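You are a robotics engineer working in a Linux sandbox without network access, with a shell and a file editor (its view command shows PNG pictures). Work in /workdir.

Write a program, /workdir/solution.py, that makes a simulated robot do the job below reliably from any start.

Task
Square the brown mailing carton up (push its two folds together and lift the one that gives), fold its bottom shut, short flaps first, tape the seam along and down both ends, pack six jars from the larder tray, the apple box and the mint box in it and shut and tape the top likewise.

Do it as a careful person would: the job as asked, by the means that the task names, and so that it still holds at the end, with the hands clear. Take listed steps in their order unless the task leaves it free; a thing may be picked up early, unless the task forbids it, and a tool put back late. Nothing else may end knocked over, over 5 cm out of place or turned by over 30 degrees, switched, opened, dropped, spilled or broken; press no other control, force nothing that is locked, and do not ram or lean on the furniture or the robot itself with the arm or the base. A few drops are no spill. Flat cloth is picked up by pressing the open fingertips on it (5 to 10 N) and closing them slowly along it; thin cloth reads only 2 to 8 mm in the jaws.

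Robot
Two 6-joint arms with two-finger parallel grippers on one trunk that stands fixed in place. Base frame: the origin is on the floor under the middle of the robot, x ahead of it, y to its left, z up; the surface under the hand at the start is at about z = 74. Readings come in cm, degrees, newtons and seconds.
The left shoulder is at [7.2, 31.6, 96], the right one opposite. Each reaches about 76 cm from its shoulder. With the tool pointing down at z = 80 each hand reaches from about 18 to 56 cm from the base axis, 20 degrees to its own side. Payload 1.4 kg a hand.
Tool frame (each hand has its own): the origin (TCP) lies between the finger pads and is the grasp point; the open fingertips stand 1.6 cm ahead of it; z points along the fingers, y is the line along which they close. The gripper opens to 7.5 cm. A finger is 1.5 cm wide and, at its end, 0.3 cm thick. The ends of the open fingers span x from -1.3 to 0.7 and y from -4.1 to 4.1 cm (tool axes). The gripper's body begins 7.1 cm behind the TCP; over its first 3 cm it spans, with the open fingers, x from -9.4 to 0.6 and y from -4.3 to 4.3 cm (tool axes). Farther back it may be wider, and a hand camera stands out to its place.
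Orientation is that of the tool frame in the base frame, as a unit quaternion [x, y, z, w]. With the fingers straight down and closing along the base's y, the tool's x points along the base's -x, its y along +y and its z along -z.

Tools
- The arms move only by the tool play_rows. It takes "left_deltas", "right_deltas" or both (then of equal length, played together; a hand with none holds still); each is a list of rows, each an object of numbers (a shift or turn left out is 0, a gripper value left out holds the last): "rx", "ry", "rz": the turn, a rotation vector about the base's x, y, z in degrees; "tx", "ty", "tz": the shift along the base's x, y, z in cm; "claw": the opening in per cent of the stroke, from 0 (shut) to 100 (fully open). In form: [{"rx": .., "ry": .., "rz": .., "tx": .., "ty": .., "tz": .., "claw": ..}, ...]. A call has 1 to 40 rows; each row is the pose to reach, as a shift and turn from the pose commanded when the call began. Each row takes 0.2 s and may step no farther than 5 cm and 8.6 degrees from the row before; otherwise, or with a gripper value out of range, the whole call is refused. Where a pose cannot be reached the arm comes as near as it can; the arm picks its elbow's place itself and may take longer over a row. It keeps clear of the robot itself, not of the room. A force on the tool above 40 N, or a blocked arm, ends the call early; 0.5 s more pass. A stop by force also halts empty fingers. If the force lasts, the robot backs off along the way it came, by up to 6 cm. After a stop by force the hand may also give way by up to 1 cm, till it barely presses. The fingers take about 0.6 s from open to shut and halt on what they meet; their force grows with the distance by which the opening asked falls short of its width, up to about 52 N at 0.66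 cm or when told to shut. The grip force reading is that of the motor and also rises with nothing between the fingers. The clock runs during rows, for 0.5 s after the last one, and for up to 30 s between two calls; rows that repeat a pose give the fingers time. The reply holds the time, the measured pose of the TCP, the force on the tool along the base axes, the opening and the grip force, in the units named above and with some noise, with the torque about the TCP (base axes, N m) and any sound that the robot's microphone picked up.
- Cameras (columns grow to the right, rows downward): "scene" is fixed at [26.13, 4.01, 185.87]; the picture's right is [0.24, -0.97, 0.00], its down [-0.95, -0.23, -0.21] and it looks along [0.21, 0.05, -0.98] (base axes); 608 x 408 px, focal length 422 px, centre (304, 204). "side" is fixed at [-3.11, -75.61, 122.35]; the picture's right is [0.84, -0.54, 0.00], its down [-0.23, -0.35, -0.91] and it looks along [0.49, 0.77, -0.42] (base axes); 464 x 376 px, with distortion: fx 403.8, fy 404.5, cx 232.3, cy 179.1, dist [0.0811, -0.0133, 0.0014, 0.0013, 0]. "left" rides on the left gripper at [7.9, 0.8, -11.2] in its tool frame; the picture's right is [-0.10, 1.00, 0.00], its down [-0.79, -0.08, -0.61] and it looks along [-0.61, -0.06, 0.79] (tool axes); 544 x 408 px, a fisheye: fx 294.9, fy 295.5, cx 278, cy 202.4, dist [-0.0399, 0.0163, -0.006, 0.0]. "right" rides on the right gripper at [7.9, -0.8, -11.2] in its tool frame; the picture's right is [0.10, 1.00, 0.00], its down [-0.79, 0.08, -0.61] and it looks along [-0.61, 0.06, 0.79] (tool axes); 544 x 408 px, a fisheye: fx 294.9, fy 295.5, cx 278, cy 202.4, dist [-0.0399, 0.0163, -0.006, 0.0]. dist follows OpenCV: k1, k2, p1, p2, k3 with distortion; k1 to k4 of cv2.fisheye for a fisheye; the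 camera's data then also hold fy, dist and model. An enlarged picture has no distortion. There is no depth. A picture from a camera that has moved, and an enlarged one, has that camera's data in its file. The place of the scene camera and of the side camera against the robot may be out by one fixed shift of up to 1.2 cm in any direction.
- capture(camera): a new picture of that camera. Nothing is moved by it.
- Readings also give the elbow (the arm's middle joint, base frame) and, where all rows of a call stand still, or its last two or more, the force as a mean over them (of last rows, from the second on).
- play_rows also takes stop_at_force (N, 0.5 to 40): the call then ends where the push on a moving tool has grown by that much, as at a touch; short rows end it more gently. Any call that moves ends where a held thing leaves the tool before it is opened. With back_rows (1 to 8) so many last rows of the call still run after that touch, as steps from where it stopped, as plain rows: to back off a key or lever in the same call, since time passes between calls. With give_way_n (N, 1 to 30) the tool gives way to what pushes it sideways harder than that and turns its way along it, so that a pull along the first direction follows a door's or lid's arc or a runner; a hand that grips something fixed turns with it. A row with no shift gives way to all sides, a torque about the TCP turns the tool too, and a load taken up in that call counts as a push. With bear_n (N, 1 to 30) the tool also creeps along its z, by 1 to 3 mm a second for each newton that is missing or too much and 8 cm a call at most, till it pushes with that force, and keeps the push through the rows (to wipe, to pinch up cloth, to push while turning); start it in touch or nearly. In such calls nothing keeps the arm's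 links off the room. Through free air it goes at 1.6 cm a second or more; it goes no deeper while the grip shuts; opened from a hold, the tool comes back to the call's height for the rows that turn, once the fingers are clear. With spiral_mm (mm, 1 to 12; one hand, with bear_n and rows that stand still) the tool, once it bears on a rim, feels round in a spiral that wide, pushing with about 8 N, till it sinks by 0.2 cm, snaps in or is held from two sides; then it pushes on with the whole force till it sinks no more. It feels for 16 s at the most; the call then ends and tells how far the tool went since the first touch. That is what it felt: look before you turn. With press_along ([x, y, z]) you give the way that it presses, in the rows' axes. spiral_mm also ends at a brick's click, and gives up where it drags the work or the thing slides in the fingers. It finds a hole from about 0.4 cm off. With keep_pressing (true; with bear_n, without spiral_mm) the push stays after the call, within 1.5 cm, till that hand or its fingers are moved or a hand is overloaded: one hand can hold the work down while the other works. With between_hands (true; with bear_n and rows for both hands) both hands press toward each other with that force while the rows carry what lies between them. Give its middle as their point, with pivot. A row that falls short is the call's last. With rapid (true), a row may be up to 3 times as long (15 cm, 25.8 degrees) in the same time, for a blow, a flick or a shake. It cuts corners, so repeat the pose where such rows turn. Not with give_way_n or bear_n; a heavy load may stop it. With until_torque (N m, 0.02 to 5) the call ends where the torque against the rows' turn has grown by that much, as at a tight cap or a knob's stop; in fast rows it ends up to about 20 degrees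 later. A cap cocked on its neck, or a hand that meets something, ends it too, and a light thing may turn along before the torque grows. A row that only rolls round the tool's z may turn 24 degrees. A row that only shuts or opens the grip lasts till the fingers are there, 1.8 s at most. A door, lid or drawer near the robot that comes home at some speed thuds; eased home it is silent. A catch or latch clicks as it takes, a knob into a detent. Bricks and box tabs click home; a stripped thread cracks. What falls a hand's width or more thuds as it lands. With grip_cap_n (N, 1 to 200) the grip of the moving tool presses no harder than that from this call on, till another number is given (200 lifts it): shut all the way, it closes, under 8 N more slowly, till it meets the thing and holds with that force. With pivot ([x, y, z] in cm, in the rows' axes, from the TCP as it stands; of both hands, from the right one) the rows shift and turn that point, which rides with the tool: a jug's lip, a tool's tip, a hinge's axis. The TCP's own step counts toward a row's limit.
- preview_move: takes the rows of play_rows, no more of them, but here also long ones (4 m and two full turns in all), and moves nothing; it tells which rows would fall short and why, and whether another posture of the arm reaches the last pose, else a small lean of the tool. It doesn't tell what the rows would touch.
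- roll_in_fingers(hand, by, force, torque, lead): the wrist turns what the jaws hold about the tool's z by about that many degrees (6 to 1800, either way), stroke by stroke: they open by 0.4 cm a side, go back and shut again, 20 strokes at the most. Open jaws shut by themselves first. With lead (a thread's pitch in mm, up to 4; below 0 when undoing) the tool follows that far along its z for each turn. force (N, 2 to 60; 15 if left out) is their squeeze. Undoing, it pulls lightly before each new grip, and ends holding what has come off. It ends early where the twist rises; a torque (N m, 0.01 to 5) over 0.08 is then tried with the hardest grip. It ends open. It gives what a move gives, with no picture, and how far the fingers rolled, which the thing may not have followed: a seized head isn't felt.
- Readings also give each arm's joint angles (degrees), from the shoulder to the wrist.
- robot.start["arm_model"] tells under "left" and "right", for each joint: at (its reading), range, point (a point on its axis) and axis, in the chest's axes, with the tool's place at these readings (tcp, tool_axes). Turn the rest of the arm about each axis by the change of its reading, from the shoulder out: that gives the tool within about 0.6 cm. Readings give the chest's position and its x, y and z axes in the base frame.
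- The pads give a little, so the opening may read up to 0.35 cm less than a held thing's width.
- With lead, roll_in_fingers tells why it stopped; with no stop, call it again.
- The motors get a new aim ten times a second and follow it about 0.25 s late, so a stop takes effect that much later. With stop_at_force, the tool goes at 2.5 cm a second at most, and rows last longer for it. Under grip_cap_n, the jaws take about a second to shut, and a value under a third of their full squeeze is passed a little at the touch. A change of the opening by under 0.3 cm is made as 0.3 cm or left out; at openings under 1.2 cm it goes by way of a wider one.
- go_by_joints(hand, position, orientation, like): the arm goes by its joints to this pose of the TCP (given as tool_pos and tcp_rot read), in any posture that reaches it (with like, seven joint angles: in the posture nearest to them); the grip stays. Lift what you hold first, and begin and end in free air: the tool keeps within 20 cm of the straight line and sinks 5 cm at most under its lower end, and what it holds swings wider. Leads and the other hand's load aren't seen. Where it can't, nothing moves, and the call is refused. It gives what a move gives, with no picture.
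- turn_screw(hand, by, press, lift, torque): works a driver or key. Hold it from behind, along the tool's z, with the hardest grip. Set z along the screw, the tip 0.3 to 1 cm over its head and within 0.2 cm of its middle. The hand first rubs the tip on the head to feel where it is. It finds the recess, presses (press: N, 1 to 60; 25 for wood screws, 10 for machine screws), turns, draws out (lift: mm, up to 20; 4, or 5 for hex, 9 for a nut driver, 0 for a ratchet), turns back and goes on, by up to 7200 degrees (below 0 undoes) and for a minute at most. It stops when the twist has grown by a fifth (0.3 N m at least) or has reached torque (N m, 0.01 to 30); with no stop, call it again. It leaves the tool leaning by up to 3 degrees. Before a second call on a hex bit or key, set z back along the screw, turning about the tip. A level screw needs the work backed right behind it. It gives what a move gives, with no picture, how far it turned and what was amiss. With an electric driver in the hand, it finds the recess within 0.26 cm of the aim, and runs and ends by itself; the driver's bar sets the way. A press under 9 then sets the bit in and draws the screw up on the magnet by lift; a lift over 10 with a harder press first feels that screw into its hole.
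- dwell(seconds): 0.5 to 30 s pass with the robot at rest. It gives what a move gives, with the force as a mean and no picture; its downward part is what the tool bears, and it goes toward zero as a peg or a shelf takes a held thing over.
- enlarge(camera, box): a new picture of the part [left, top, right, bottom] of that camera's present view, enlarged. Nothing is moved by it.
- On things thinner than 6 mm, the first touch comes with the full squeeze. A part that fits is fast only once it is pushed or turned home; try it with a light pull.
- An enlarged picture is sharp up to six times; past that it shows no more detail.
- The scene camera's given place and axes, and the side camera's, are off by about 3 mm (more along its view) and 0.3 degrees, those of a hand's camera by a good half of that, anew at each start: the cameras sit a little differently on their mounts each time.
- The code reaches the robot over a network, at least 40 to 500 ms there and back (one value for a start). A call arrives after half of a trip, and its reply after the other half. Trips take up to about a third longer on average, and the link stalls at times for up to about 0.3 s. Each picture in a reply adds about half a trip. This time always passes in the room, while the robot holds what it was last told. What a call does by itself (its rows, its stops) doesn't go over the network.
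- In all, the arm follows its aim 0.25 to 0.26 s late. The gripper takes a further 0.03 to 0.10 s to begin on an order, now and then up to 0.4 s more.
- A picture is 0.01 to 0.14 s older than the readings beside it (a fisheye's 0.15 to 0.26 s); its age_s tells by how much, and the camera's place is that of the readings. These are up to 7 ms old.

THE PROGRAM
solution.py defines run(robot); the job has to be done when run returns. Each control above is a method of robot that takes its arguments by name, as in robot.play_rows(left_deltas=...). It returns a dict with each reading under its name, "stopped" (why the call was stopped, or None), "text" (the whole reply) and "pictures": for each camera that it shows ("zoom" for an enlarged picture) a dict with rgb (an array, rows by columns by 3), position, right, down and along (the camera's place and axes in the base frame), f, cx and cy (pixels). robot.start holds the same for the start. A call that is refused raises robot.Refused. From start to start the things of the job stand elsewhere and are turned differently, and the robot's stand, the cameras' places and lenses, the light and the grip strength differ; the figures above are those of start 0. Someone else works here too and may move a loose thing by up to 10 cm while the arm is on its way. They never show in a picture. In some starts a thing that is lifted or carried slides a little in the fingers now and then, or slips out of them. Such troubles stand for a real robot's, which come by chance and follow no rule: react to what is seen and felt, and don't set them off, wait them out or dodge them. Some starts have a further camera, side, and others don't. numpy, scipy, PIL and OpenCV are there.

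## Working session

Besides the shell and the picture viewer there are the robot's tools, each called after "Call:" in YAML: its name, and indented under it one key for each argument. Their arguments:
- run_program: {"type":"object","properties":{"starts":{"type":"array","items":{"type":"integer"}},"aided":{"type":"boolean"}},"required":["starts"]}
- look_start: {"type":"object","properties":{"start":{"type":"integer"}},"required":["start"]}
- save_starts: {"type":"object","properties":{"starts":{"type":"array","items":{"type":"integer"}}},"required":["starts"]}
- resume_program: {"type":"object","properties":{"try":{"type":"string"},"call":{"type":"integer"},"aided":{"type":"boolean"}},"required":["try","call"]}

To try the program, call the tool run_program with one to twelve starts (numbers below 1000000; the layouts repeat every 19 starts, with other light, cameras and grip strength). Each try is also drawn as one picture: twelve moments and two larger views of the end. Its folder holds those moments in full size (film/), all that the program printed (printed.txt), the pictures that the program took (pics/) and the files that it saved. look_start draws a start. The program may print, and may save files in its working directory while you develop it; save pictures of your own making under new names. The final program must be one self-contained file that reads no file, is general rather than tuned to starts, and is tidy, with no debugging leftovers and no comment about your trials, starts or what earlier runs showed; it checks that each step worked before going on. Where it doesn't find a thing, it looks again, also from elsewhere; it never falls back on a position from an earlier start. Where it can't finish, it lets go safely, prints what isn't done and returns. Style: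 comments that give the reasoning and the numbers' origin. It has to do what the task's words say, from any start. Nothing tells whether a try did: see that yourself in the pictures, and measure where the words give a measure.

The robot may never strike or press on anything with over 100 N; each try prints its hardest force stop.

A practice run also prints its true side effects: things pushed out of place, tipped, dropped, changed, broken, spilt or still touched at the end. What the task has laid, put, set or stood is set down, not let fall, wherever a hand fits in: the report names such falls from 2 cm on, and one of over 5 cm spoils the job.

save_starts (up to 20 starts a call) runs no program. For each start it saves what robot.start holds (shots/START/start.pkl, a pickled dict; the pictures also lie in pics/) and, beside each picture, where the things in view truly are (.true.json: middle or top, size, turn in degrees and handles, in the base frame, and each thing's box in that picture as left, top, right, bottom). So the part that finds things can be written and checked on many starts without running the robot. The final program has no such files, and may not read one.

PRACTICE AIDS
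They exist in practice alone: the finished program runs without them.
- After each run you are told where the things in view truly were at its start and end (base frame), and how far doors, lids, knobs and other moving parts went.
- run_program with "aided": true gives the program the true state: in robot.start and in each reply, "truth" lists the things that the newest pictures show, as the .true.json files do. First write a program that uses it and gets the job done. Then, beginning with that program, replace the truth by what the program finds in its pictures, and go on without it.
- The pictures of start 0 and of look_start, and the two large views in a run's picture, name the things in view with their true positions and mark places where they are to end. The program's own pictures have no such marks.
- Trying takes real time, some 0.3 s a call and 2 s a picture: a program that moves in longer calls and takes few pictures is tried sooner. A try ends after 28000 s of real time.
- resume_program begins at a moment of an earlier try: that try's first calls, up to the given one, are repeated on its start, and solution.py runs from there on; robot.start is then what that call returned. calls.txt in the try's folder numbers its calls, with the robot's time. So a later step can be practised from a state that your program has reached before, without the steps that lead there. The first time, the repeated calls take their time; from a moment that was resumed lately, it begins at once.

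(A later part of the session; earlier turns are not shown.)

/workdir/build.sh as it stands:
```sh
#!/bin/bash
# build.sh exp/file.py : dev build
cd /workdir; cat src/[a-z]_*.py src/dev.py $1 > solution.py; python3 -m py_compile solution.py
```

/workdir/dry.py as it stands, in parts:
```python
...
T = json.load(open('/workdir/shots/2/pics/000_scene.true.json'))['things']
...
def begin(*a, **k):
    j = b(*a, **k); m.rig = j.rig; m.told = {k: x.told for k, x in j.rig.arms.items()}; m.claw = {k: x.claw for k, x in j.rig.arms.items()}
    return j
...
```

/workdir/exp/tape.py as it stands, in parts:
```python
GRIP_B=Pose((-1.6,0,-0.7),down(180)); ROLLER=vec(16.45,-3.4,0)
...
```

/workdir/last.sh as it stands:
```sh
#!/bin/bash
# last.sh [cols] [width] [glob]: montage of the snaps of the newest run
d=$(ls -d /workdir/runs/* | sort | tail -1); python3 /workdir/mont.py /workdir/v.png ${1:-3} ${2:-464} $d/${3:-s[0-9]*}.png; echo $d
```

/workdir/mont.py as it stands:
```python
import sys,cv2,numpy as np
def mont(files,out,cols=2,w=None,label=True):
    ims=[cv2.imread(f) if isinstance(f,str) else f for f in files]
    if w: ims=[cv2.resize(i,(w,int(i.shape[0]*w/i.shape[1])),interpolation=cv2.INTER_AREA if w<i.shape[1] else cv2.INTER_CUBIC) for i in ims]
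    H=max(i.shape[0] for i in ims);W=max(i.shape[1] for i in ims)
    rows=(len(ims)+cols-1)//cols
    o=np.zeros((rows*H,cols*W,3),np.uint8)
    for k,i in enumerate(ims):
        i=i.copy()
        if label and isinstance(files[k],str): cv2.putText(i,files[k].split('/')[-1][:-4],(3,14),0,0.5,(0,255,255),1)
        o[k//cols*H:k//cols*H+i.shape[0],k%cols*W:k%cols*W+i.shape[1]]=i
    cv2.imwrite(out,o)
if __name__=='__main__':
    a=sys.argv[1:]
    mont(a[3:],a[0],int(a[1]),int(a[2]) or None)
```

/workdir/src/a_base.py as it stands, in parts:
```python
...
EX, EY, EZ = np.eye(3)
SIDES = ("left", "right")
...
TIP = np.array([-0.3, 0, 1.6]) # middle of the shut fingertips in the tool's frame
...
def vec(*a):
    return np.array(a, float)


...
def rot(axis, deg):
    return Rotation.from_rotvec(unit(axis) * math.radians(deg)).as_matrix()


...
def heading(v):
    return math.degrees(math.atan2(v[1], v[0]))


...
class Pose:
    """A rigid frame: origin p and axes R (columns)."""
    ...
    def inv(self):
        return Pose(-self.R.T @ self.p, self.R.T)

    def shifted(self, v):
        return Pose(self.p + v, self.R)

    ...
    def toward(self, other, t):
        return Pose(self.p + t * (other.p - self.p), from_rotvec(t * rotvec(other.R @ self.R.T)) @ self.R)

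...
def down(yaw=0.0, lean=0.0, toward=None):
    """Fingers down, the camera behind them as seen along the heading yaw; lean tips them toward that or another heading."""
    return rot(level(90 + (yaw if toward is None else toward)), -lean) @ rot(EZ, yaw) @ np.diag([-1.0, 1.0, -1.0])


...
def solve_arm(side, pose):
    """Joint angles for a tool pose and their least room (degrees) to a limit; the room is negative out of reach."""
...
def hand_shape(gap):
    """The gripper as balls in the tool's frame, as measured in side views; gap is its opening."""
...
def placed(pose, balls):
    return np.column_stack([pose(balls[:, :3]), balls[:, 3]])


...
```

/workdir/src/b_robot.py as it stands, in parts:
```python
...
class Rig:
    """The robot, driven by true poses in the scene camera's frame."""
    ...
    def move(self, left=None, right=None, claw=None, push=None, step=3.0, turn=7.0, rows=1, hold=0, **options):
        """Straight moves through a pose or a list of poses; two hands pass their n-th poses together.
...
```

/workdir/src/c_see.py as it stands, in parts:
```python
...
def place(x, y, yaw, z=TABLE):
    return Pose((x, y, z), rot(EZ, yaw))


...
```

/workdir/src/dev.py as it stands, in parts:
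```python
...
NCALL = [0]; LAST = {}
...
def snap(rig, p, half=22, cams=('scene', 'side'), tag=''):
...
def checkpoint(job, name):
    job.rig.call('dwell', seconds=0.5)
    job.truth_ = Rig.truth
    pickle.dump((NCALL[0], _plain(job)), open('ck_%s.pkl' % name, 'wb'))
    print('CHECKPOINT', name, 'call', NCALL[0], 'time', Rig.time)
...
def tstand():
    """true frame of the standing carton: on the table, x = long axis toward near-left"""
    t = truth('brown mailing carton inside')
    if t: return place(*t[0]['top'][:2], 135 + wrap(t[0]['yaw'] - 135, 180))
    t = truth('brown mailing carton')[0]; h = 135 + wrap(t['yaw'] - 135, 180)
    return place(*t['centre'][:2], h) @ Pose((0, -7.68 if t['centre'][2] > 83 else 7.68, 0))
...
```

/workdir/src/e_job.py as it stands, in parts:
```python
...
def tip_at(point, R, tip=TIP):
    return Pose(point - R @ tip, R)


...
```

View /workdir/v.png

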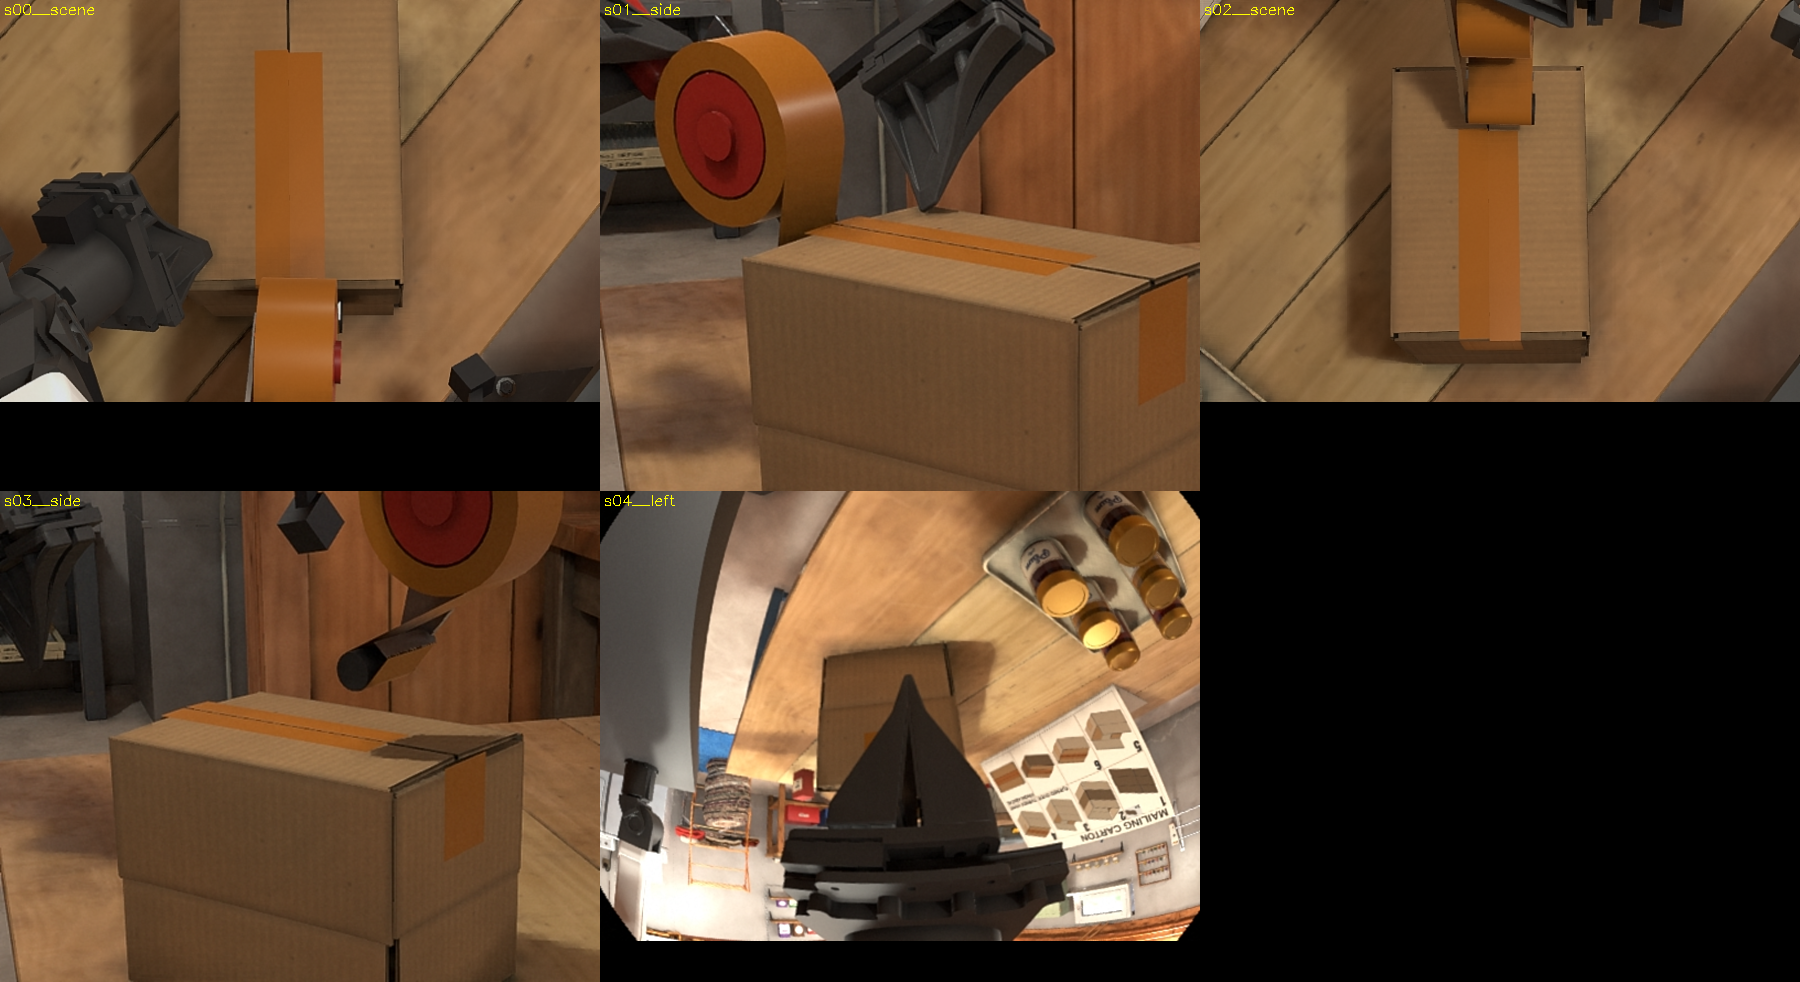

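```bash
cd /workdir
cat dry.py | head -70; cat k.py | head -30
```

```text
"""dry run of solution.py on a kinematic mock (resume experiments only): crashes and LIMIT warnings."""
import runpy, pickle, os, sys, json, numpy as np, re, glob
from scipy.spatial.transform import Rotation
os.environ['DRY']='1'; os.makedirs('/tmp/dry', exist_ok=True)
G = runpy.run_path('/workdir/solution.py'); G = G['run'].__globals__
S = pickle.load(open('/workdir/shots/2/start.pkl', 'rb'))
T = json.load(open('/workdir/shots/2/pics/000_scene.true.json'))['things']
GUN = dict(name='red tape gun', centre=[53.1,-31.4,76.9], yaw=15.0, tilt=0)
class Mock:
    class Refused(Exception): pass
    start = dict(S, truth=T)
    def __init__(s): s.t = 0; s.told = None
    def reply(s):
        r = dict(stopped=None, text='', time=s.t, truth=(G['Rig'].truth or T) + ([] if G['truth']('red tape gun') else [GUN]), pictures={})
        for k, a in s.rig.arms.items():
            p = s.told[k]; q = G['solve_arm'](k, p)[0]
            r.update({k+'_joint angles': np.insert(q, 2, 0), k+'_tool_pos': p.p, k+'_tcp_rot': Rotation.from_matrix(p.R).as_quat(), k+'_ft_force': [0,0,7], k+'_moment': [0,0,0], k+'_finger_gap': s.claw[k]*.075, k+'_finger_force': 0})
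        return r
    def play_rows(s, **a):
        for k in ('left', 'right'):
            rows = a.get(k+'_deltas')
            if not rows: continue
            p0 = last = s.told[k]; assert len(rows) <= 40
            for r in rows:
                p = G['Pose'](p0.p + [r['tx'], r['ty'], r['tz']], G['from_rotvec']([r['rx'], r['ry'], r['rz']]) @ p0.R)
                d, an = last.gap(p); assert d <= 5 and an <= 8.6, (d, an); last = p
            s.told[k] = last; s.claw[k] = r['claw']; n = len(rows)
        s.t += 0.2*n + 0.7
        return s.reply()
    def dwell(s, seconds): s.t += seconds; return s.reply()
    def capture(s, camera): return dict(pictures={camera: S['pictures'][camera]}, stopped=None)
    def enlarge(s, camera, box): return dict(pictures={'zoom': S['pictures'][camera]}, stopped=None)
m = Mock(); b = G['begin']
def begin(*a, **k):
    j = b(*a, **k); m.rig = j.rig; m.told = {k: x.told for k, x in j.rig.arms.items()}; m.claw = {k: x.claw for k, x in j.rig.arms.items()}
    return j
G['begin'] = begin
os.chdir('/tmp/dry')
import io, contextlib
buf = io.StringIO()
try:
    with contextlib.redirect_stdout(buf): G['run'](m)
finally:
    L = [l for l in buf.getvalue().split('\n') if 'LIMIT' in l or len(sys.argv) > 1]
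    print('\n'.join(L[:25 if len(sys.argv) == 1 else 200])); print('dry time %.0f' % m.t)
exec(open('off.py').read())
exec(open('exp/flaps.py').read()); exec(open('exp/tape.py').read())
ring=np.array([[5.9+4*math.cos(a),2.5+4*math.sin(a),z,1.35] for a in np.arange(0,6.28,.4) for z in (-1.55,1.55)])
GUNB=np.vstack([ring,chain((-12,0,0),(0,0,0),1.7),chain((16.45,-3.4,-1.7),(16.45,-3.4,1.7),1.2),chain((15.5,0,-2),(15.5,0,2),.9),chain((16,-3,-2.2),(1,-2,-2.2),.7),chain((15.5,0,-2.2),(9,2,-2.2),.7)])
rm=lambda s,L:min(solve_arm(s,p)[1] for p in L)
for X,Y in ((43.5,-9),(43.5,-5),(46,-7),(41,-9)):
 for hd in (120,126,132):
  for h in (17.2,10.3):
   S=place(X,Y,hd); C=S.shifted((h+.2)*EZ); A=(0,25,50,65,90)
   path=[(0,1.2,5),(4,1.2,12),(8,1.2,25),(11,1.2,40),(12.55,0,50),(12.55,-5,50),(13,-5,30)]
   RB=[np.vstack([arm_balls('right',gun_pose(C,*p),2.2),placed(gun_pose(C,*p)@GRIP_B.inv(),GUNB)]) for p in path]
   P=C@tip_at(vec(9,-5.8,0),rot(level(90+140),-50)@down(140+45)); b=arm_balls('left',P,0)
   bar=arm_balls('right',S@bar_pose(h,0),0); pin=S@tip_at(on(-EY,7.68,h,90,r=5.8,u=-2*EX),down(-90,18))
   print(X,Y,hd,h,'far %.0f near %.0f bar %.0f A %.0f B %.0f pin %.0f gun %.0f hold %.0f | clear hold %.1f A-bar %.1f pin %.1f'%(
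    rm('right',[S@back_pose(-EX,h,a) for a in A]),rm('right',[S@back_pose(EX,h,a) for a in A]),rm('right',[S@bar_pose(h,u) for u in (0,6)]),
    rm('left',[S@fold_pose(-EY,h,a,8.2*EX)[0] for a in A]),rm('left',[S@fold_pose(EY,h,a,6.5*EX)[0] for a in A]),rm('right',[pin]),
    rm('right',[gun_pose(C,*p) for p in path+[(-12.55,-5,-10),(-12.55,1,0)]]),rm('left',[P]),min(apart(b,r) for r in RB),
    min(apart(arm_balls('left',S@fold_pose(-EY,h,a,8.2*EX)[0],fold_pose(-EY,h,a,8.2*EX)[1]),bar) for a in A[:3]),apart(arm_balls('left',S@fold_pose(-EY,h,90,8.2*EX)[0],3.3),arm_balls('right',pin,0))))
```

```bash
cd /workdir; cat > k.py <<'E'
exec(open('off.py').read())
HB=hand_shape(0); HB=HB[HB[:,2]<-2]
S=place(42,-8,126)
for side,e in (('left',1),('right',-1)):
  n=-e*S.R[:,0]
  for dh in ((-20,0,20) if e>0 else (-45,-35,-25,-15)):
    for tilt in (25,35,45):
      o=[]
      for roll in range(-120,121,20):
        Rm=down(heading(n)+dh,90-tilt)@rot(EZ,roll)
        P=[tip_at(S(e*11.35,y,z),Rm) for y,z in ((2,9),(0,16),(-2,8.5))]
        room=min(solve_arm(side,p)[1] for p in P); b=placed(P[0],HB)
        cl=np.min(e*S.inv()(b[:,:3])[:,0]-11.35-b[:,3])
        o.append('%3.0f/%4.1f'%(room,cl) if room>3 and cl>.5 else '   .    ')
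      print(side[0],dh,tilt,' '.join(o))
E
python3 k.py
```

```text
l -20 25  24/ 2.4  31/ 1.8  32/ 1.3  32/ 1.0  31/ 1.0  29/ 1.0  27/ 1.3  25/ 1.8  22/ 2.5  20/ 2.8  16/ 2.8    .        .    
l -20 35  30/ 2.3  36/ 1.4  37/ 0.6    .        .        .        .      32/ 0.9  29/ 1.6  26/ 2.4  11/ 2.3    .        .    
l -20 45  33/ 1.8  43/ 1.0    .        .        .        .        .        .      38/ 0.6  29/ 1.7   9/ 1.8    .        .    
l 0 25   7/ 3.1  17/ 3.1  20/ 2.8  21/ 2.3  21/ 1.9  21/ 1.7  21/ 1.7  20/ 1.7  19/ 1.9  18/ 2.3  17/ 2.8  12/ 3.1    .    
l 0 35   9/ 2.6  24/ 2.6  26/ 2.2  28/ 1.5  29/ 1.0    .        .        .      27/ 1.0  25/ 1.5  22/ 2.2  12/ 2.6    .    
l 0 45  11/ 2.0  31/ 2.0  34/ 1.6  37/ 0.5    .        .        .        .        .      34/ 0.5  31/ 1.6  11/ 2.0    .    
l 20 25    .      11/ 2.8  16/ 2.8  18/ 2.8  19/ 2.5  21/ 1.8  22/ 1.3  23/ 1.0  23/ 1.0  23/ 1.0  22/ 1.3  17/ 1.8   7/ 2.4
l 20 35    .      11/ 2.3  22/ 2.3  24/ 2.4  27/ 1.6  29/ 0.9    .        .        .        .      28/ 0.6  26/ 1.4  10/ 2.3
l 20 45    .      10/ 1.8  30/ 1.8  33/ 1.7  36/ 0.6    .        .        .        .        .        .      32/ 1.0  12/ 1.8
r -45 25    .        .        .        .        .        .        .      23/ 1.6  23/ 1.7  23/ 1.7    .        .        .    
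r -45 35    .        .        .        .        .        .        .      34/ 0.8  34/ 1.4  33/ 1.4    .        .        .    
r -45 45    .        .        .        .        .        .        .        .      34/ 1.0  33/ 1.0    .        .        .    
r -35 25    .        .        .        .        .        .      15/ 0.9  18/ 1.7  16/ 2.2  14/ 2.2  13/ 2.2  13/ 2.0  14/ 1.6
r -35 35    .        .        .        .        .        .        .      21/ 0.9  19/ 1.9  17/ 1.8  17/ 1.8  17/ 0.8    .    
r -35 45    .        .        .        .        .        .        .        .      19/ 1.1  18/ 1.4  17/ 1.2    .        .    
r -25 25    .        .        .        .        .        .        .        .        .        .        .        .        .    
r -25 35    .        .        .        .        .        .        .        .        .        .        .        .        .    
r -25 45    .        .        .        .        .        .        .        .        .        .        .        .        .    
r -15 25    .        .        .        .        .        .        .        .        .        .        .        .        .    
r -15 35    .        .        .        .        .        .        .        .        .        .        .        .        .    
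r -15 45    .        .        .        .        .        .        .        .        .        .        .        .        .    
```

```bash
cd /workdir; cat > exp/flip.py <<'E'
def park_gun(rig,H):
    R=rig.right; P=H@GRIP_B
    rig.move(right=[Pose((42,-40,104),P.toward(R.aim,.5).R),P.shifted(12*EZ),P.shifted(.8*EZ)],step=2.5)
    R.load=(np.zeros(3),0); R.contact=TIP
    rig.move(right=P,step=.5); rig.move(right=P,claw=60,hold=2); rig.move(right=P.shifted(12*EZ))
def spin(S):
    c={x['name'].split('carton')[-1].strip():S.inv()(x['centre']) for x in Rig.truth if 'carton' in x['name'] and 'centre' in x}
    for w in ('left','right','front','back'):
        if w+' wall' in c and w+' top flap' in c:
            d=c[w+' wall']-c[w+' top flap']; return round(math.degrees(math.atan2(-d[1],d[2])))
    return {k:v.round(1) for k,v in c.items()}
def flip(rig,job,S,y0=1.5,z0=9.0,f=7):
    L,R=rig.left,rig.right; END=vec(0,0,1.6); L.contact=R.contact=END; hd=heading(S.R[:,0])
    def poses(t,z,out=0,y=y0):
        return dict(left=tip_at(S(11.35+out,y,z),down(hd+180,65)@rot(EZ,85-185*t),END),right=tip_at(S(-11.35-out,y,z),down(hd-37,65)@rot(EZ,20+90*t),END))
    def tr(tag):
        print(NCALL[0],tag,'spin',spin(S.shifted(-job.off)),*[(S.inv()(a.at(END))).round(1) for a in (L,R)],*[(S.R.T@a.force).round(0) for a in (L,R)])
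    push=dict(left=-f*S.R[:,0],right=f*S.R[:,0])
    a,b=poses(0,z0+6,6),poses(0,z0,1.5)
    rig.move(**{s:[a[s],b[s]] for s in SIDES},claw=0); tr('near')
    rig.move(**poses(0,z0),step=.6); rig.move(**poses(0,z0),push=push,rows=4,hold=1); tr('pinched')
    rig.move(**poses(0,14),step=1); tr('lifted')
    for t0,t1 in ((0,.25),(.25,.5),(.5,.75),(.75,1)):
        P=[poses(t,14) for t in np.linspace(t0,t1,8)[1:]]
        rig.move(**{s:[p[s] for p in P] for s in SIDES},turn=8.2); tr('t %.2f'%t1)
    snap(rig,S(0,0,12),half=22)
    rig.move(**poses(1,8.6),step=.8); tr('down')
    rig.move(**poses(1,8.6,.3),push=0,rows=3); rig.move(**poses(1,9,3)); tr('off')
    snap(rig,S(0,0,12),half=22)
E
cat > exp/e53_.py <<'E'
def run(robot):
    job=begin(robot,'052_start2','h'); rig=job.rig
    S=tstand().shifted(job.off); job.H=place(35,-46,60,76.9)
    park_gun(rig,job.H); job.S=S
    checkpoint(job,'i')
    flip(rig,job,S)
    checkpoint(job,'j')
E
cat exp/flaps.py exp/tape.py exp/flip.py exp/e53_.py > exp/e53.py; ./build.sh exp/e53.py; python3 dry.py v | cut -c1-200 | head -30
```

```text
CHECKPOINT i call 166 time 10.900000000000002
  [167] LIMIT right room -60.8 at row 13/28 [ 45.63 -33.58  89.03] [ -15.   57.   50.  112.   68. -178.]
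168 near spin 0 [12.9  1.5  9. ] [-12.8   1.5   9. ] [0. 0. 7.] [0. 0. 7.]
170 pinched spin 0 [ 9.9  2.1 11.4] [-9.3  2.2 10. ] [0. 0. 7.] [0. 0. 7.]
171 lifted spin 0 [10.   2.1 16.4] [-9.3  2.2 15.1] [0. 0. 7.] [0. 0. 7.]
172 t 0.25 spin 0 [ 9.6  1.8 16.8] [-9.5  2.1 15.2] [0. 0. 7.] [0. 0. 7.]
173 t 0.50 spin 0 [ 9.6  1.3 16.8] [-9.7  2.  15.1] [0. 0. 7.] [0. 0. 7.]
174 t 0.75 spin 0 [ 9.9  0.9 16.4] [-10.    1.9  15. ] [0. 0. 7.] [0. 0. 7.]
175 t 1.00 spin 0 [10.3  0.8 15.9] [-10.2   1.8  14.7] [0. 0. 7.] [0. 0. 7.]
[177] T : C [38.0, -12.2, 86.4] yaw -50 tilt 90; frontB=89; leftB=90; leftT=0; leftW=89; red tape gun [49.6, -16.6, 111.1] yaw 31 tilt 91; rightB=90
178 down spin 0 [10.2  0.8 10.5] [-10.1   1.9   9.3] [0. 0. 7.] [0. 0. 7.]
180 off spin 0 [14.4  1.5  9. ] [-14.3   1.5   9. ] [0. 0. 7.] [0. 0. 7.]
[182] T : C [38.0, -12.2, 86.4] yaw -50 tilt 90; frontB=89; leftB=90; leftT=0; leftW=89; red tape gun [49.6, -16.6, 111.1] yaw 31 tilt 91; rightB=90
CHECKPOINT j call 183 time 39.400000000000006

dry time 39
```

```bash
cd /workdir; sed -i 's/rig.move(right=P.shifted(12\*EZ))$/rig.move(right=[P.shifted(12*EZ),Pose((42,-40,95),down(0,20))])/' exp/flip.py; cat exp/flaps.py exp/tape.py exp/flip.py exp/e53_.py > exp/e53.py; ./build.sh exp/e53.py; python3 dry.py | cut -c1-200 | head -30
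```

```text
  [167] LIMIT right room -13.5 at row 12/16 [ 54.62 -22.73  89.68] [ -7.  68.  31.  98.  26. -92.]
dry time 37
```

```bash
cd /workdir; python3 - <<'E'
s=open('exp/flip.py').read()
s=s.replace("a,b=poses(0,z0+6,6),poses(0,z0,1.5)","b=poses(0,z0,1.5); a={s:p.shifted(-6*p.R[:,2]+3*EZ) for s,p in b.items()}")
open('exp/flip.py','w').write(s)
E
cat exp/flaps.py exp/tape.py exp/flip.py exp/e53_.py > exp/e53.py; ./build.sh exp/e53.py; python3 dry.py | cut -c1-200 | head -30
```

```text
  [167] LIMIT right room -8.9 at row 12/16 [ 52.01 -24.71  89.21] [-10.  60.  49.  93.  27. -98.]
dry time 37
```

```bash
cd /workdir; sed -i 's/down(hd-37,65)@rot(EZ,20+90\*t)/down(84,65)@rot(EZ,20+50*t)/' exp/flip.py; cat exp/flaps.py exp/tape.py exp/flip.py exp/e53_.py > exp/e53.py; ./build.sh exp/e53.py; python3 dry.py | cut -c1-200 | head -30
```

```text
dry time 36
```

Call:
resume_program:
  try: "052_start2"
  call: 161
  aided: true

```text
start 2: the program ran to its end; ended at 394 s after 21 calls; force stops 0; side effects: none; picture: runs/053_start2/film.png
truly, at the start (base frame, cm): brown mailing carton middle [42.4, 0.3, 74.2], turned -110.0 degrees; jar middle [57.4, 30.7, 77.7], turned -90.0 degrees; brown mailing carton inside top [38.4, 1.7, 81.8], turned -110.0 degrees; jar middle [57.4, 22.3, 77.7], turned -81.0 degrees; jar middle [49.5, 30.7, 77.7], turned -81.0 degrees; jar middle [49.5, 22.3, 77.7], turned -99.0 degrees; jar middle [41.6, 30.7, 77.7], turned -99.0 degrees; jar middle [41.6, 22.3, 77.7], turned -90.0 degrees; apple box middle [43.8, -51.8, 77.6], turned -102.0 degrees; mint box middle [56.1, -49.3, 77.6], turned -58.0 degrees; brown mailing carton back bottom flap middle [29.1, -10.8, 75.1], turned to 0.0 degrees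 (shut 90.0, open 0.0); brown mailing carton back wall middle [37.1, -13.8, 75.1], turned to 178.0 degrees (shut 90.0, open 0.0); brown mailing carton right bottom flap middle [28.2, -14.2, 74.4], turned to -0.0 degrees (shut 90.0, open 0.0); brown mailing carton right wall middle [35.9, -17.1, 74.4], turned to 2.0 degrees (shut 90.0, open 0.0); brown mailing carton back top flap middle [45.2, -16.8, 75.1], turned to 0.0 degrees (shut 90.0, open 0.0); brown mailing carton right top flap middle [43.6, -19.9, 74.4], turned to -0.0 degrees (shut 90.0, open 0.0)
truly, at the end (base frame, cm): brown mailing carton middle [45.2, -6.2, 79.0], turned -54.0 degrees; jar middle [57.4, 30.7, 77.7], turned -90.0 degrees; brown mailing carton inside top [38.8, -10.8, 75.0], turned -54.0 degrees; jar middle [57.4, 22.3, 77.7], turned -81.0 degrees; jar middle [49.5, 30.7, 77.7], turned -81.0 degrees; jar middle [49.5, 22.3, 77.7], turned -99.0 degrees; jar middle [41.6, 30.7, 77.7], turned -99.0 degrees; jar middle [41.6, 22.3, 77.7], turned -90.0 degrees; apple box middle [43.8, -51.8, 77.6], turned -102.0 degrees; mint box middle [56.1, -49.3, 77.6], turned -58.0 degrees; brown mailing carton left wall middle [32.5, -1.7, 79.2], turned to 89.3 degrees (shut 90.0, open 0.0); brown mailing carton right top flap middle [45.7, -19.7, 87.5], turned to -0.0 degrees (shut 90.0, open 0.0); brown mailing carton left top flap middle [32.7, -1.5, 87.5], turned to 0.0 degrees (shut 90.0, open 0.0); brown mailing carton right wall middle [45.5, -19.9, 79.2], turned to 89.3 degrees (shut 90.0, open 0.0); brown mailing carton left bottom flap middle [34.6, -4.8, 74.8], turned to 89.6 degrees (shut 90.0, open 0.0); brown mailing carton right bottom flap middle [43.1, -16.9, 74.8], turned to 89.6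 degrees (shut 90.0, open 0.0)
truly, parts that move: brown mailing carton back bottom flap turns from 90 (shut) to 0 (open) degrees: 0 at the start, -11 to 90.4 on the way, 88 at the end; brown mailing carton back wall turns from 90 (shut) to 0 (open) degrees: 178 at the start, 87.8 to 178 on the way, 90.8 at the end; brown mailing carton right bottom flap turns from 90 (shut) to 0 (open) degrees: -0 at the start, -0 to 110 on the way, 89.6 at the end; brown mailing carton right wall turns from 90 (shut) to 0 (open) degrees: 2 at the start, 2 to 92.2 on the way, 89.3 at the end; brown mailing carton back top flap turns from 90 (shut) to 0 (open) degrees: 0 at the start, 0 to 0 on the way, 0 at the end; brown mailing carton right top flap turns from 90 (shut) to 0 (open) degrees: -0 at the start, -0 to -0 on the way, -0 at the end; brown mailing carton left bottom flap turns from 90 (shut) to 0 (open) degrees: 0 at the start, 0 to 105.2 on the way, 89.6 at the end; brown mailing carton left wall turns from 90 (shut) to 0 (open) degrees: 92.2 at the start, 88.8 to 92.2 on the way, 89.3 at the end
CHECKPOINT i call 166 time 365.5
167 near spin 0 [13.1  1.1  8. ] [-12.7   2.1   8.6] [0. 1. 2.] [2. 2. 0.]
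169 pinched spin 0 [11.5  1.   8.1] [-11.5   2.2   8.4] [ 9. -1. -1.] [-11.  -0.   0.]
170 lifted spin 2 [11.8  0.9 12.8] [-11.4   2.2  13.2] [10. -1. -3.] [-9. -0. -1.]
171 t 0.25 spin 155 [11.7  0.5 13.1] [-11.7   2.1  13.3] [ 6. -1. -2.] [-10.   0.  -0.]
172 t 0.50 spin 155 [11.6  0.3 13.1] [-11.7   2.3  13. ] [ 9. -1.  1.] [-7.  2.  1.]
173 t 0.75 spin 155 [11.4  0.3 13.1] [-11.6   2.4  13.1] [ 9. -1.  3.] [-9.  1. -0.]
174 t 1.00 spin 153 [11.5  0.9 13. ] [-11.7   2.1  13.2] [10. -0.  2.] [-6.  1.  1.]
[176] T : C [45.7, -5.9, 85.4] yaw -54 tilt 117; frontT=-1; leftB=90; leftT=0; leftW=89; rightB=90; rightT=-0; rightW=89
177 down spin -179 [11.5  0.9  7.6] [-11.6   2.    8.3] [10. -0.  2.] [-9.  1.  1.]
179 off spin -178 [14.2  1.   8.3] [-14.4   2.    8.7] [-2. -0. -3.] [4. 2. 1.]
[181] T : C [45.2, -6.2, 79.0] yaw -54 tilt 88; frontT=-1; leftB=90; leftT=0; leftW=89; rightB=90; rightT=-0; rightW=89
CHECKPOINT j call 182 time 393.4
```

```bash
cd /workdir
python3 - <<'E'
import json
T=json.load(open('shots/2/pics/000_scene.true.json'))
print([k for k in T])
for t in T['things']:
    if 'carton' not in t['name'] or 'inside' in t['name']: print(t)
E
cat off.py | head -40; ./last.sh 2 600
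```

```text
['time_s', 'things']
{'name': 'jar', 'centre': [57.4, 30.7, 77.7], 'size': [5.0, 5.0, 6.6], 'yaw': -90.0, 'tilt': 0, 'foot_top_z': [74.4, 81.0], 'box': [150, 257, 174, 275]}
{'name': 'brown mailing carton inside', 'top': [38.4, 1.7, 81.8], 'size': [20.8, 13.8], 'yaw': -110.0}
{'name': 'jar', 'centre': [57.4, 22.3, 77.7], 'size': [5.0, 5.0, 6.6], 'yaw': -81.0, 'tilt': 0, 'foot_top_z': [74.4, 81.0], 'box': [170, 234, 194, 252]}
{'name': 'jar', 'centre': [49.5, 30.7, 77.7], 'size': [5.0, 5.0, 6.6], 'yaw': -81.0, 'tilt': 0, 'foot_top_z': [74.4, 81.0], 'box': [171, 274, 194, 292]}
{'name': 'jar', 'centre': [49.5, 22.3, 77.7], 'size': [5.0, 5.0, 6.6], 'yaw': -99.0, 'tilt': 0, 'foot_top_z': [74.4, 81.0], 'box': [191, 251, 213, 269]}
{'name': 'jar', 'centre': [41.6, 30.7, 77.7], 'size': [5.0, 5.0, 6.6], 'yaw': -99.0, 'tilt': 0, 'foot_top_z': [74.4, 81.0], 'box': [192, 292, 214, 311]}
{'name': 'jar', 'centre': [41.6, 22.3, 77.7], 'size': [5.0, 5.0, 6.6], 'yaw': -90.0, 'tilt': 0, 'foot_top_z': [74.4, 81.0], 'box': [212, 269, 233, 287]}
{'name': 'apple box', 'centre': [43.8, -51.8, 77.6], 'size': [5.6, 3.4, 7.2], 'yaw': -102.0, 'tilt': 0, 'foot_top_z': [74.0, 81.2], 'box': [360, 74, 384, 102]}
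{'name': 'mint box', 'centre': [56.1, -49.3, 77.6], 'size': [5.6, 3.4, 7.2], 'yaw': -58.0, 'tilt': 0, 'foot_top_z': [74.0, 81.2], 'box': [330, 56, 344, 85]}
import glob,pickle
for f in sorted(glob.glob('/workdir/src/[a-z]_*.py'))+['/workdir/src/dev.py']: exec(open(f).read())
np.set_printoptions(precision=2, suppress=True, linewidth=200)
def mkview(d):
    v=View.__new__(View); v.__dict__.update(d); v.pose=Pose(*d['pose']); return v
def save(name, v):
    cv2.imwrite(name, cv2.cvtColor(v.rgb if isinstance(v, View) else v, cv2.COLOR_RGB2BGR))
def loadpic(path):
    import json
    d=json.load(open(path+'.json')); d['rgb']=cv2.cvtColor(cv2.imread(path+'.png'),cv2.COLOR_BGR2RGB); return View(d)
def ortho(v,z,x0,x1,y0,y1,res):
    X,Y=np.meshgrid(np.arange(x1,x0,-res),np.arange(y1,y0,-res),indexing='ij')
    P=np.stack([X,Y,np.full_like(X,z)],-1)
    px=v.pixel(P).astype(np.float32)
    ok=(((P-v.pose.p)@v.pose.R)[...,2]>1)&(px[...,0]>=0)&(px[...,1]>=0)&(px[...,0]<v.rgb.shape[1]-1)&(px[...,1]<v.rgb.shape[0]-1)
    return cv2.remap(v.rgb,px[...,0],px[...,1],cv2.INTER_LINEAR)*ok[...,None].astype(np.uint8),ok
def mkbench(d):
    b=BenchMap.__new__(BenchMap); b.__dict__.update(d); b.pose=Pose(*d['pose']); b.points=grid(Pose((0,0,TABLE)),b.XS,b.YS,b.RES); return b
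def benches():
    import json
    for f in sorted(glob.glob('/workdir/runs/005*/data.pkl'))+sorted(glob.glob('/workdir/runs/004*/data.pkl')):
        s=int(f.split('start')[1].split('/')[0]); D=pickle.load(open(f,'rb'))
        b=mkbench(D['map']) if 'map' in D else BenchMap([mkview(t) for t in D['tiles']])
        yield s,b,json.load(open(f'/workdir/shots/{s%19}/pics/000_scene.true.json'))['things']
/workdir/runs/053_start2
```

View /workdir/v.png

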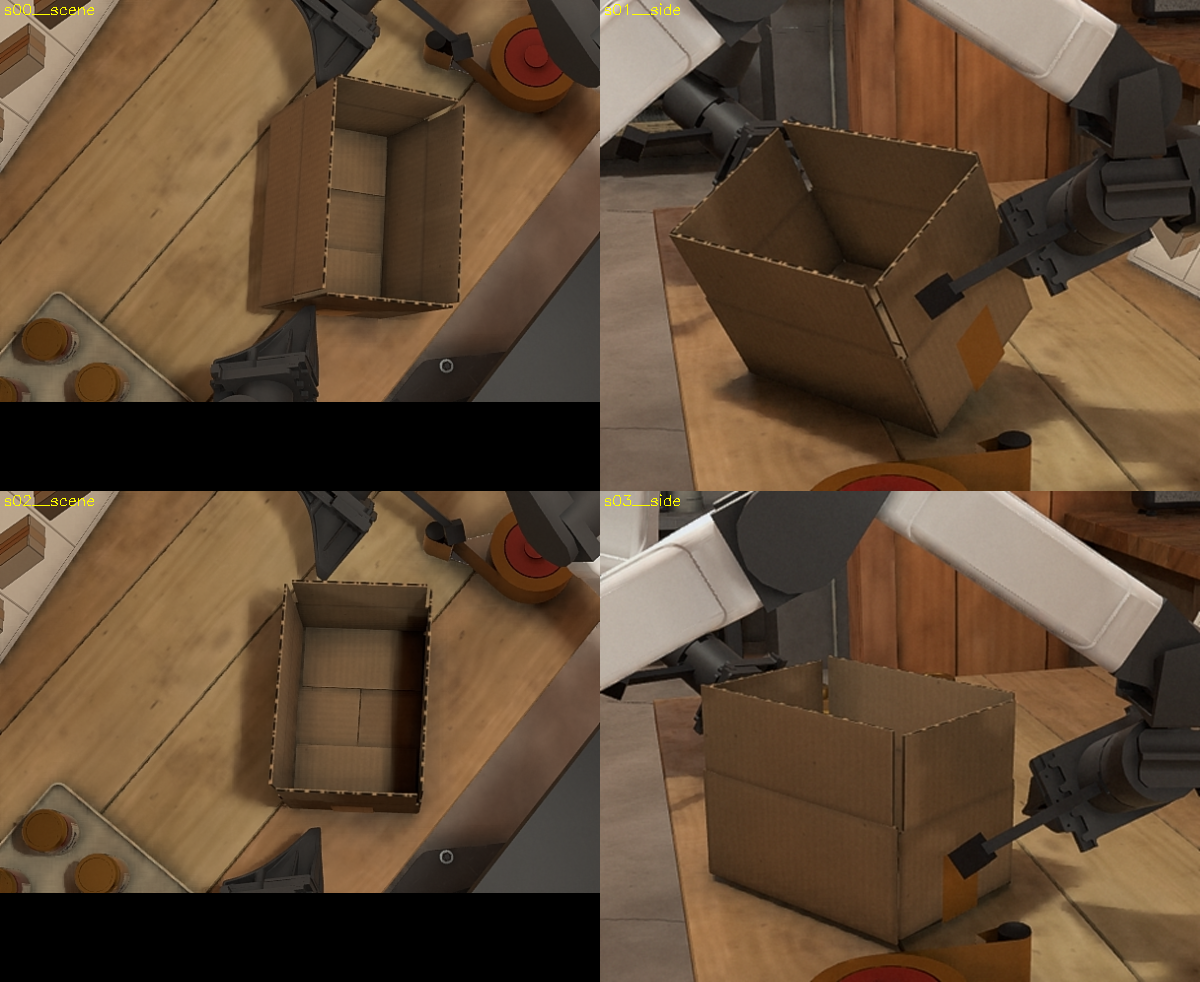

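```bash
cd /workdir; cat > pack_search.py <<'E'
exec(open('off.py').read())
import sys
HJ=hand_shape(5.9); HX=hand_shape(4.3)
def boxd(P,c,half,yaw=0):
    Q=P[:,:3]-c
    if yaw: Q=Q@rot(EZ,yaw)
    d=np.abs(Q)-half
    return np.linalg.norm(np.maximum(d,0),axis=1)+np.minimum(d.max(1),0)-P[:,3]
WALLS=[(vec(0,s*7.7,0),vec(11.3,.2,17.9)) for s in (-1,1)]+[(vec(s*11.2,0,0),vec(.2,7.7,17.6)) for s in (-1,1)]
def hand(k,v):
    x,y,yaw,lean=v
    z=(7.6-2.1) if k<6 else (8.2-2.0)
    return placed(tip_at(vec(x,y,z+1.1),down(yaw,-lean),vec(-.5,0,.5)),HJ if k<6 else HX)
def foot(k,v):
    if k<6: return np.array([[v[0],v[1],5,2.5]])
    Q=rot(EZ,v[2]); return np.array([[*(vec(v[0],v[1],5)+Q@vec(a,b,0)),0] for a in (-2.8,-1.4,0,1.4,2.8) for b in (-1.7,1.7)]+[[*(vec(v[0],v[1],5)+Q@vec(a,0,0)),0] for a in (-2.8,2.8)])
def itemd(P,k,v):
    if k>=6: return boxd(P,vec(v[0],v[1],0),vec(2.8,1.7,8.2),v[2])
    d=np.column_stack([np.hypot(P[:,0]-v[0],P[:,1]-v[1])-2.5,P[:,2]-7.6])
    return np.linalg.norm(np.maximum(d,0),axis=1)+np.minimum(d.max(1),0)-P[:,3]
def cons(X):
    V=X.reshape(8,4)*[1,1,10,10]; o=[]
    for k,v in enumerate(V):
        H=hand(k,v); F=foot(k,v)
        o+=[boxd(H,*w).min() for w in WALLS]
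        o+=[11-np.max(s*F[:,0]+F[:,3]) for s in (-1,1)]+[7.5-np.max(s*F[:,1]+F[:,3]) for s in (-1,1)]
        for j in range(k): o+=[itemd(H,j,V[j]).min()+.15,itemd(F,j,V[j]).min()-.0]
    return np.array(o)
if __name__=='__main__':
  rng=np.random.default_rng(int(sys.argv[1])); t0=time.time(); res=[]
  while time.time()-t0<240:
    J=[(7.8,-2.9),(7.8,2.9),(2,-2.9),(2,2.9),(-3.5,-2.9),(-3.5,2.9)]; B=[(-8.5,-3.5),(-8.5,3.5)]
    mode=rng.integers(3)
    if mode==1: J=[(7.8,-2.9),(7.8,2.9),(2,-4.5),(-3.5,-4.5),(2,2),(-3.5,2)]
    if mode==2: J=[(8,-4),(8,3),(3,-4.5),(3,3),(-2.5,-4.5),(-2.5,3)]
    J=np.array(J)+rng.normal(0,.8,(6,2)); 
    if rng.random()<.6: J=J[np.argsort(-J[:,0]+rng.normal(0,3,6))]
    if rng.random()<.5: J[:,1]*=-1
    V=[[*p,np.clip(heading(-p*[.6,1])%360+rng.normal(0,30),90,285)/10,1] for p in J]+[[*p,(360+rng.normal(0,40))/10,1] for p in np.array(B)[rng.permutation(2)]]
    bounds=[(-9,9),(-6,6),(9,28.5),(-.5,2.2)]*6+[(-10,10),(-6,6),(17,38.5),(-.5,2.2)]*2+[(None,None)]
    x0=np.r_[np.ravel(V),-1]; x0=np.array([np.clip(a,b[0],b[1]) if b[0] is not None else a for a,b in zip(x0,bounds)])
    r=optimize.minimize(lambda x:-x[-1],x0,jac=lambda x:np.r_[np.zeros(32),-1],bounds=bounds,constraints=dict(type='ineq',fun=lambda x:cons(x[:-1])-x[-1]),method='SLSQP',options=dict(maxiter=40,eps=.02))
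    res.append((cons(r.x[:-1]).min(),r.x[:-1].reshape(8,4)*[1,1,10,10]))
  res.sort(key=lambda r:-r[0]); print(len(res),[round(r[0],2) for r in res[:8]])
  for c,V in res[:3]: print(round(c,2),[tuple(float(round(a,1)) for a in v) for v in V])
E
export OMP_NUM_THREADS=1; (python3 pack_search.py 1 > p1.txt & python3 pack_search.py 2 > p2.txt; wait); cat p1.txt p2.txt
```

```text
80 [np.float64(0.25), np.float64(0.08), np.float64(-0.14), np.float64(-0.21), np.float64(-0.3), np.float64(-0.3), np.float64(-0.3), np.float64(-0.31)]
0.25 [(2.6, 1.9, 208.6, 10.3), (7.4, 4.0, 225.8, 10.3), (8.2, -2.2, 170.6, 15.1), (2.7, -4.7, 116.5, 9.6), (-2.4, -1.7, 90.1, -0.3), (-2.9, 4.7, 252.0, 10.0), (-7.5, -4.0, 385.0, 22.0), (-7.7, 1.1, 370.5, -5.0)]
0.08 [(7.5, -4.6, 121.4, 22.0), (3.3, 3.5, 218.3, 11.1), (8.3, 2.4, 197.3, 6.5), (3.0, -2.2, 105.2, -2.2), (-2.9, -1.7, 90.0, 0.7), (-2.8, 4.9, 285.0, 8.1), (-8.1, -2.6, 360.2, 17.1), (-7.6, 2.9, 321.9, 10.0)]
-0.14 [(8.0, 3.3, 224.1, 14.4), (8.2, -2.4, 172.9, 11.0), (2.4, 4.6, 268.2, 10.0), (-3.2, 3.8, 284.9, 5.8), (2.6, -3.3, 124.7, 4.2), (-3.0, -2.9, 90.0, 12.3), (-7.9, -4.5, 385.0, 22.0), (-8.3, 3.0, 360.6, 10.5)]
81 [np.float64(0.23), np.float64(0.15), np.float64(0.13), np.float64(-0.05), np.float64(-0.18), np.float64(-0.18), np.float64(-0.24), np.float64(-0.24)]
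0.23 [(8.2, 1.8, 185.3, 10.0), (7.3, -4.3, 131.7, 11.0), (2.1, -3.7, 138.9, 14.7), (3.2, 4.8, 285.0, -1.5), (-1.7, 1.6, 269.8, -1.0), (-3.8, -4.8, 96.9, 1.2), (-7.6, -1.4, 379.9, 5.0), (-6.7, 3.9, 328.2, 11.4)]
0.15 [(8.0, 3.8, 216.0, 14.5), (8.3, -3.1, 155.3, 14.5), (2.8, 3.8, 222.8, 11.6), (3.2, -2.9, 141.5, 12.1), (-3.1, 4.8, 270.8, 9.7), (-2.7, -3.7, 92.6, 5.9), (-8.0, 1.6, 359.9, 5.8), (-8.0, -2.8, 360.1, 13.3)]
0.13 [(3.5, -3.2, 150.4, 10.6), (7.5, 4.5, 236.2, 21.4), (2.5, 3.4, 231.9, 11.0), (8.4, -1.7, 166.3, 9.6), (-2.5, -2.7, 90.0, 8.7), (-3.6, 4.9, 285.0, 9.6), (-7.6, -4.2, 385.0, 22.0), (-7.7, 0.6, 377.7, -4.2)]
```

```bash
cd /workdir; python3 - <<'E'
s=open('pack_search.py').read()
s=s.replace("HJ=hand_shape(5.9); HX=hand_shape(4.3)","HJ=hand_shape(5.3); HX=hand_shape(3.7)")
s=s.replace("z=(7.6-2.1) if k<6 else (8.2-2.0)","z=(7.6-1.8) if k<6 else (8.2-1.8)")
s=s.replace("o+=[boxd(H,*w).min() for w in WALLS]","o+=[(boxd(H,*w).min()-.25)*4+.8 for w in WALLS]")
s=s.replace("o+=[11-np.max(s*F[:,0]+F[:,3]) for s in (-1,1)]+[7.5-np.max(s*F[:,1]+F[:,3]) for s in (-1,1)]","o+=[(h-np.max(s*F[:,i]+F[:,3])-.3)*4+.8 for s in (-1,1) for i,h in ((0,11),(1,7.5))]")
s=s.replace("itemd(H,j,V[j]).min()+.15","itemd(H,j,V[j]).min()+.3")
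s=s.replace("(9,28.5),(-.5,2.2)","(8.8,28.8),(-.5,2.5)").replace("(17,38.5),(-.5,2.2)","(17,38.8),(-.5,2.5)")
s=s.replace("""    J=np.array(J)+rng""","""    if rng.random()<.5: J=[(8,2),(7.3,-4.3),(2.1,-3.7),(3.2,4.8),(-2,2.5),(-3.8,-4.8)]
    if rng.random()<.3: B=[(-8,-4.5),(-8,1)]
    J=np.array(J)+rng""").replace("[(2,-2.9)","[(2,-2.9)").replace("maxiter=40","maxiter=60").replace("<240","<400")
s=s.replace("(360+rng.normal(0,40))/10","rng.choice([360,360,340,380,270])/10")
open('pack_search.py','w').write(s)
E
export OMP_NUM_THREADS=1; (python3 pack_search.py 1 > p1.txt & python3 pack_search.py 2 > p2.txt; wait); cat p1.txt p2.txt | sed 's/np.float64//g'
```

```text
88 [(0.63), (0.59), (0.59), (0.58), (0.47), (0.47), (0.43), (0.32)]
0.63 [(8.2, -1.8, 169.2, 10.0), (7.9, 4.4, 224.6, 12.1), (2.7, 1.8, 259.6, -3.9), (3.0, -4.7, 123.1, 8.1), (-2.2, -1.8, 88.0, -3.9), (-2.3, 4.7, 288.0, -2.4), (-7.5, -4.5, 385.1, 25.0), (-7.7, 1.4, 370.6, 3.7)]
0.59 [(8.3, 1.5, 202.3, 8.1), (3.3, 4.8, 240.0, 15.3), (7.6, -4.5, 129.0, 12.8), (-2.1, 2.0, 284.8, -4.0), (2.7, -1.8, 148.0, 7.0), (-2.5, -4.8, 116.7, 4.2), (-7.9, 3.1, 357.1, 15.8), (-7.9, -1.4, 361.5, 10.7)]
0.59 [(8.3, 1.8, 185.2, 10.3), (7.9, -4.4, 134.9, 12.4), (2.9, -1.4, 91.2, -4.0), (3.1, 4.8, 238.7, 12.7), (-2.2, 1.8, 279.7, -4.0), (-2.1, -4.8, 115.1, 1.9), (-7.9, 2.6, 359.8, 21.3), (-7.9, -2.8, 359.8, 24.4)]
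89 [(0.65), (0.65), (0.61), (0.56), (0.53), (0.52), (0.46), (0.43)]
0.65 [(8.2, -1.8, 181.9, 10.0), (2.6, -4.7, 88.1, 4.6), (7.8, 4.4, 226.3, 11.6), (2.6, 1.7, 262.7, -3.8), (-2.1, -1.5, 175.9, -4.7), (-2.6, 4.7, 244.3, 2.3), (-7.9, 1.1, 360.0, 10.0), (-7.5, -4.1, 388.0, 11.9)]
0.65 [(8.2, -2.1, 157.9, 7.2), (2.9, -4.7, 113.4, 1.1), (2.8, 1.8, 210.4, 11.5), (-2.1, -2.1, 102.6, -4.1), (8.0, 4.2, 222.3, 11.7), (-2.4, 4.7, 246.7, 1.2), (-7.9, 1.5, 360.0, 10.1), (-7.9, -2.9, 360.0, 0.7)]
0.61 [(7.9, -4.4, 137.3, 13.7), (8.2, 3.9, 208.4, 21.6), (3.0, -1.7, 155.4, 10.5), (2.5, 4.5, 229.1, 10.3), (-2.2, -4.7, 116.7, 9.7), (-2.5, 1.4, 268.3, -3.9), (-7.5, 4.5, 334.9, 25.0), (-7.9, -2.0, 359.7, 10.0)]
```

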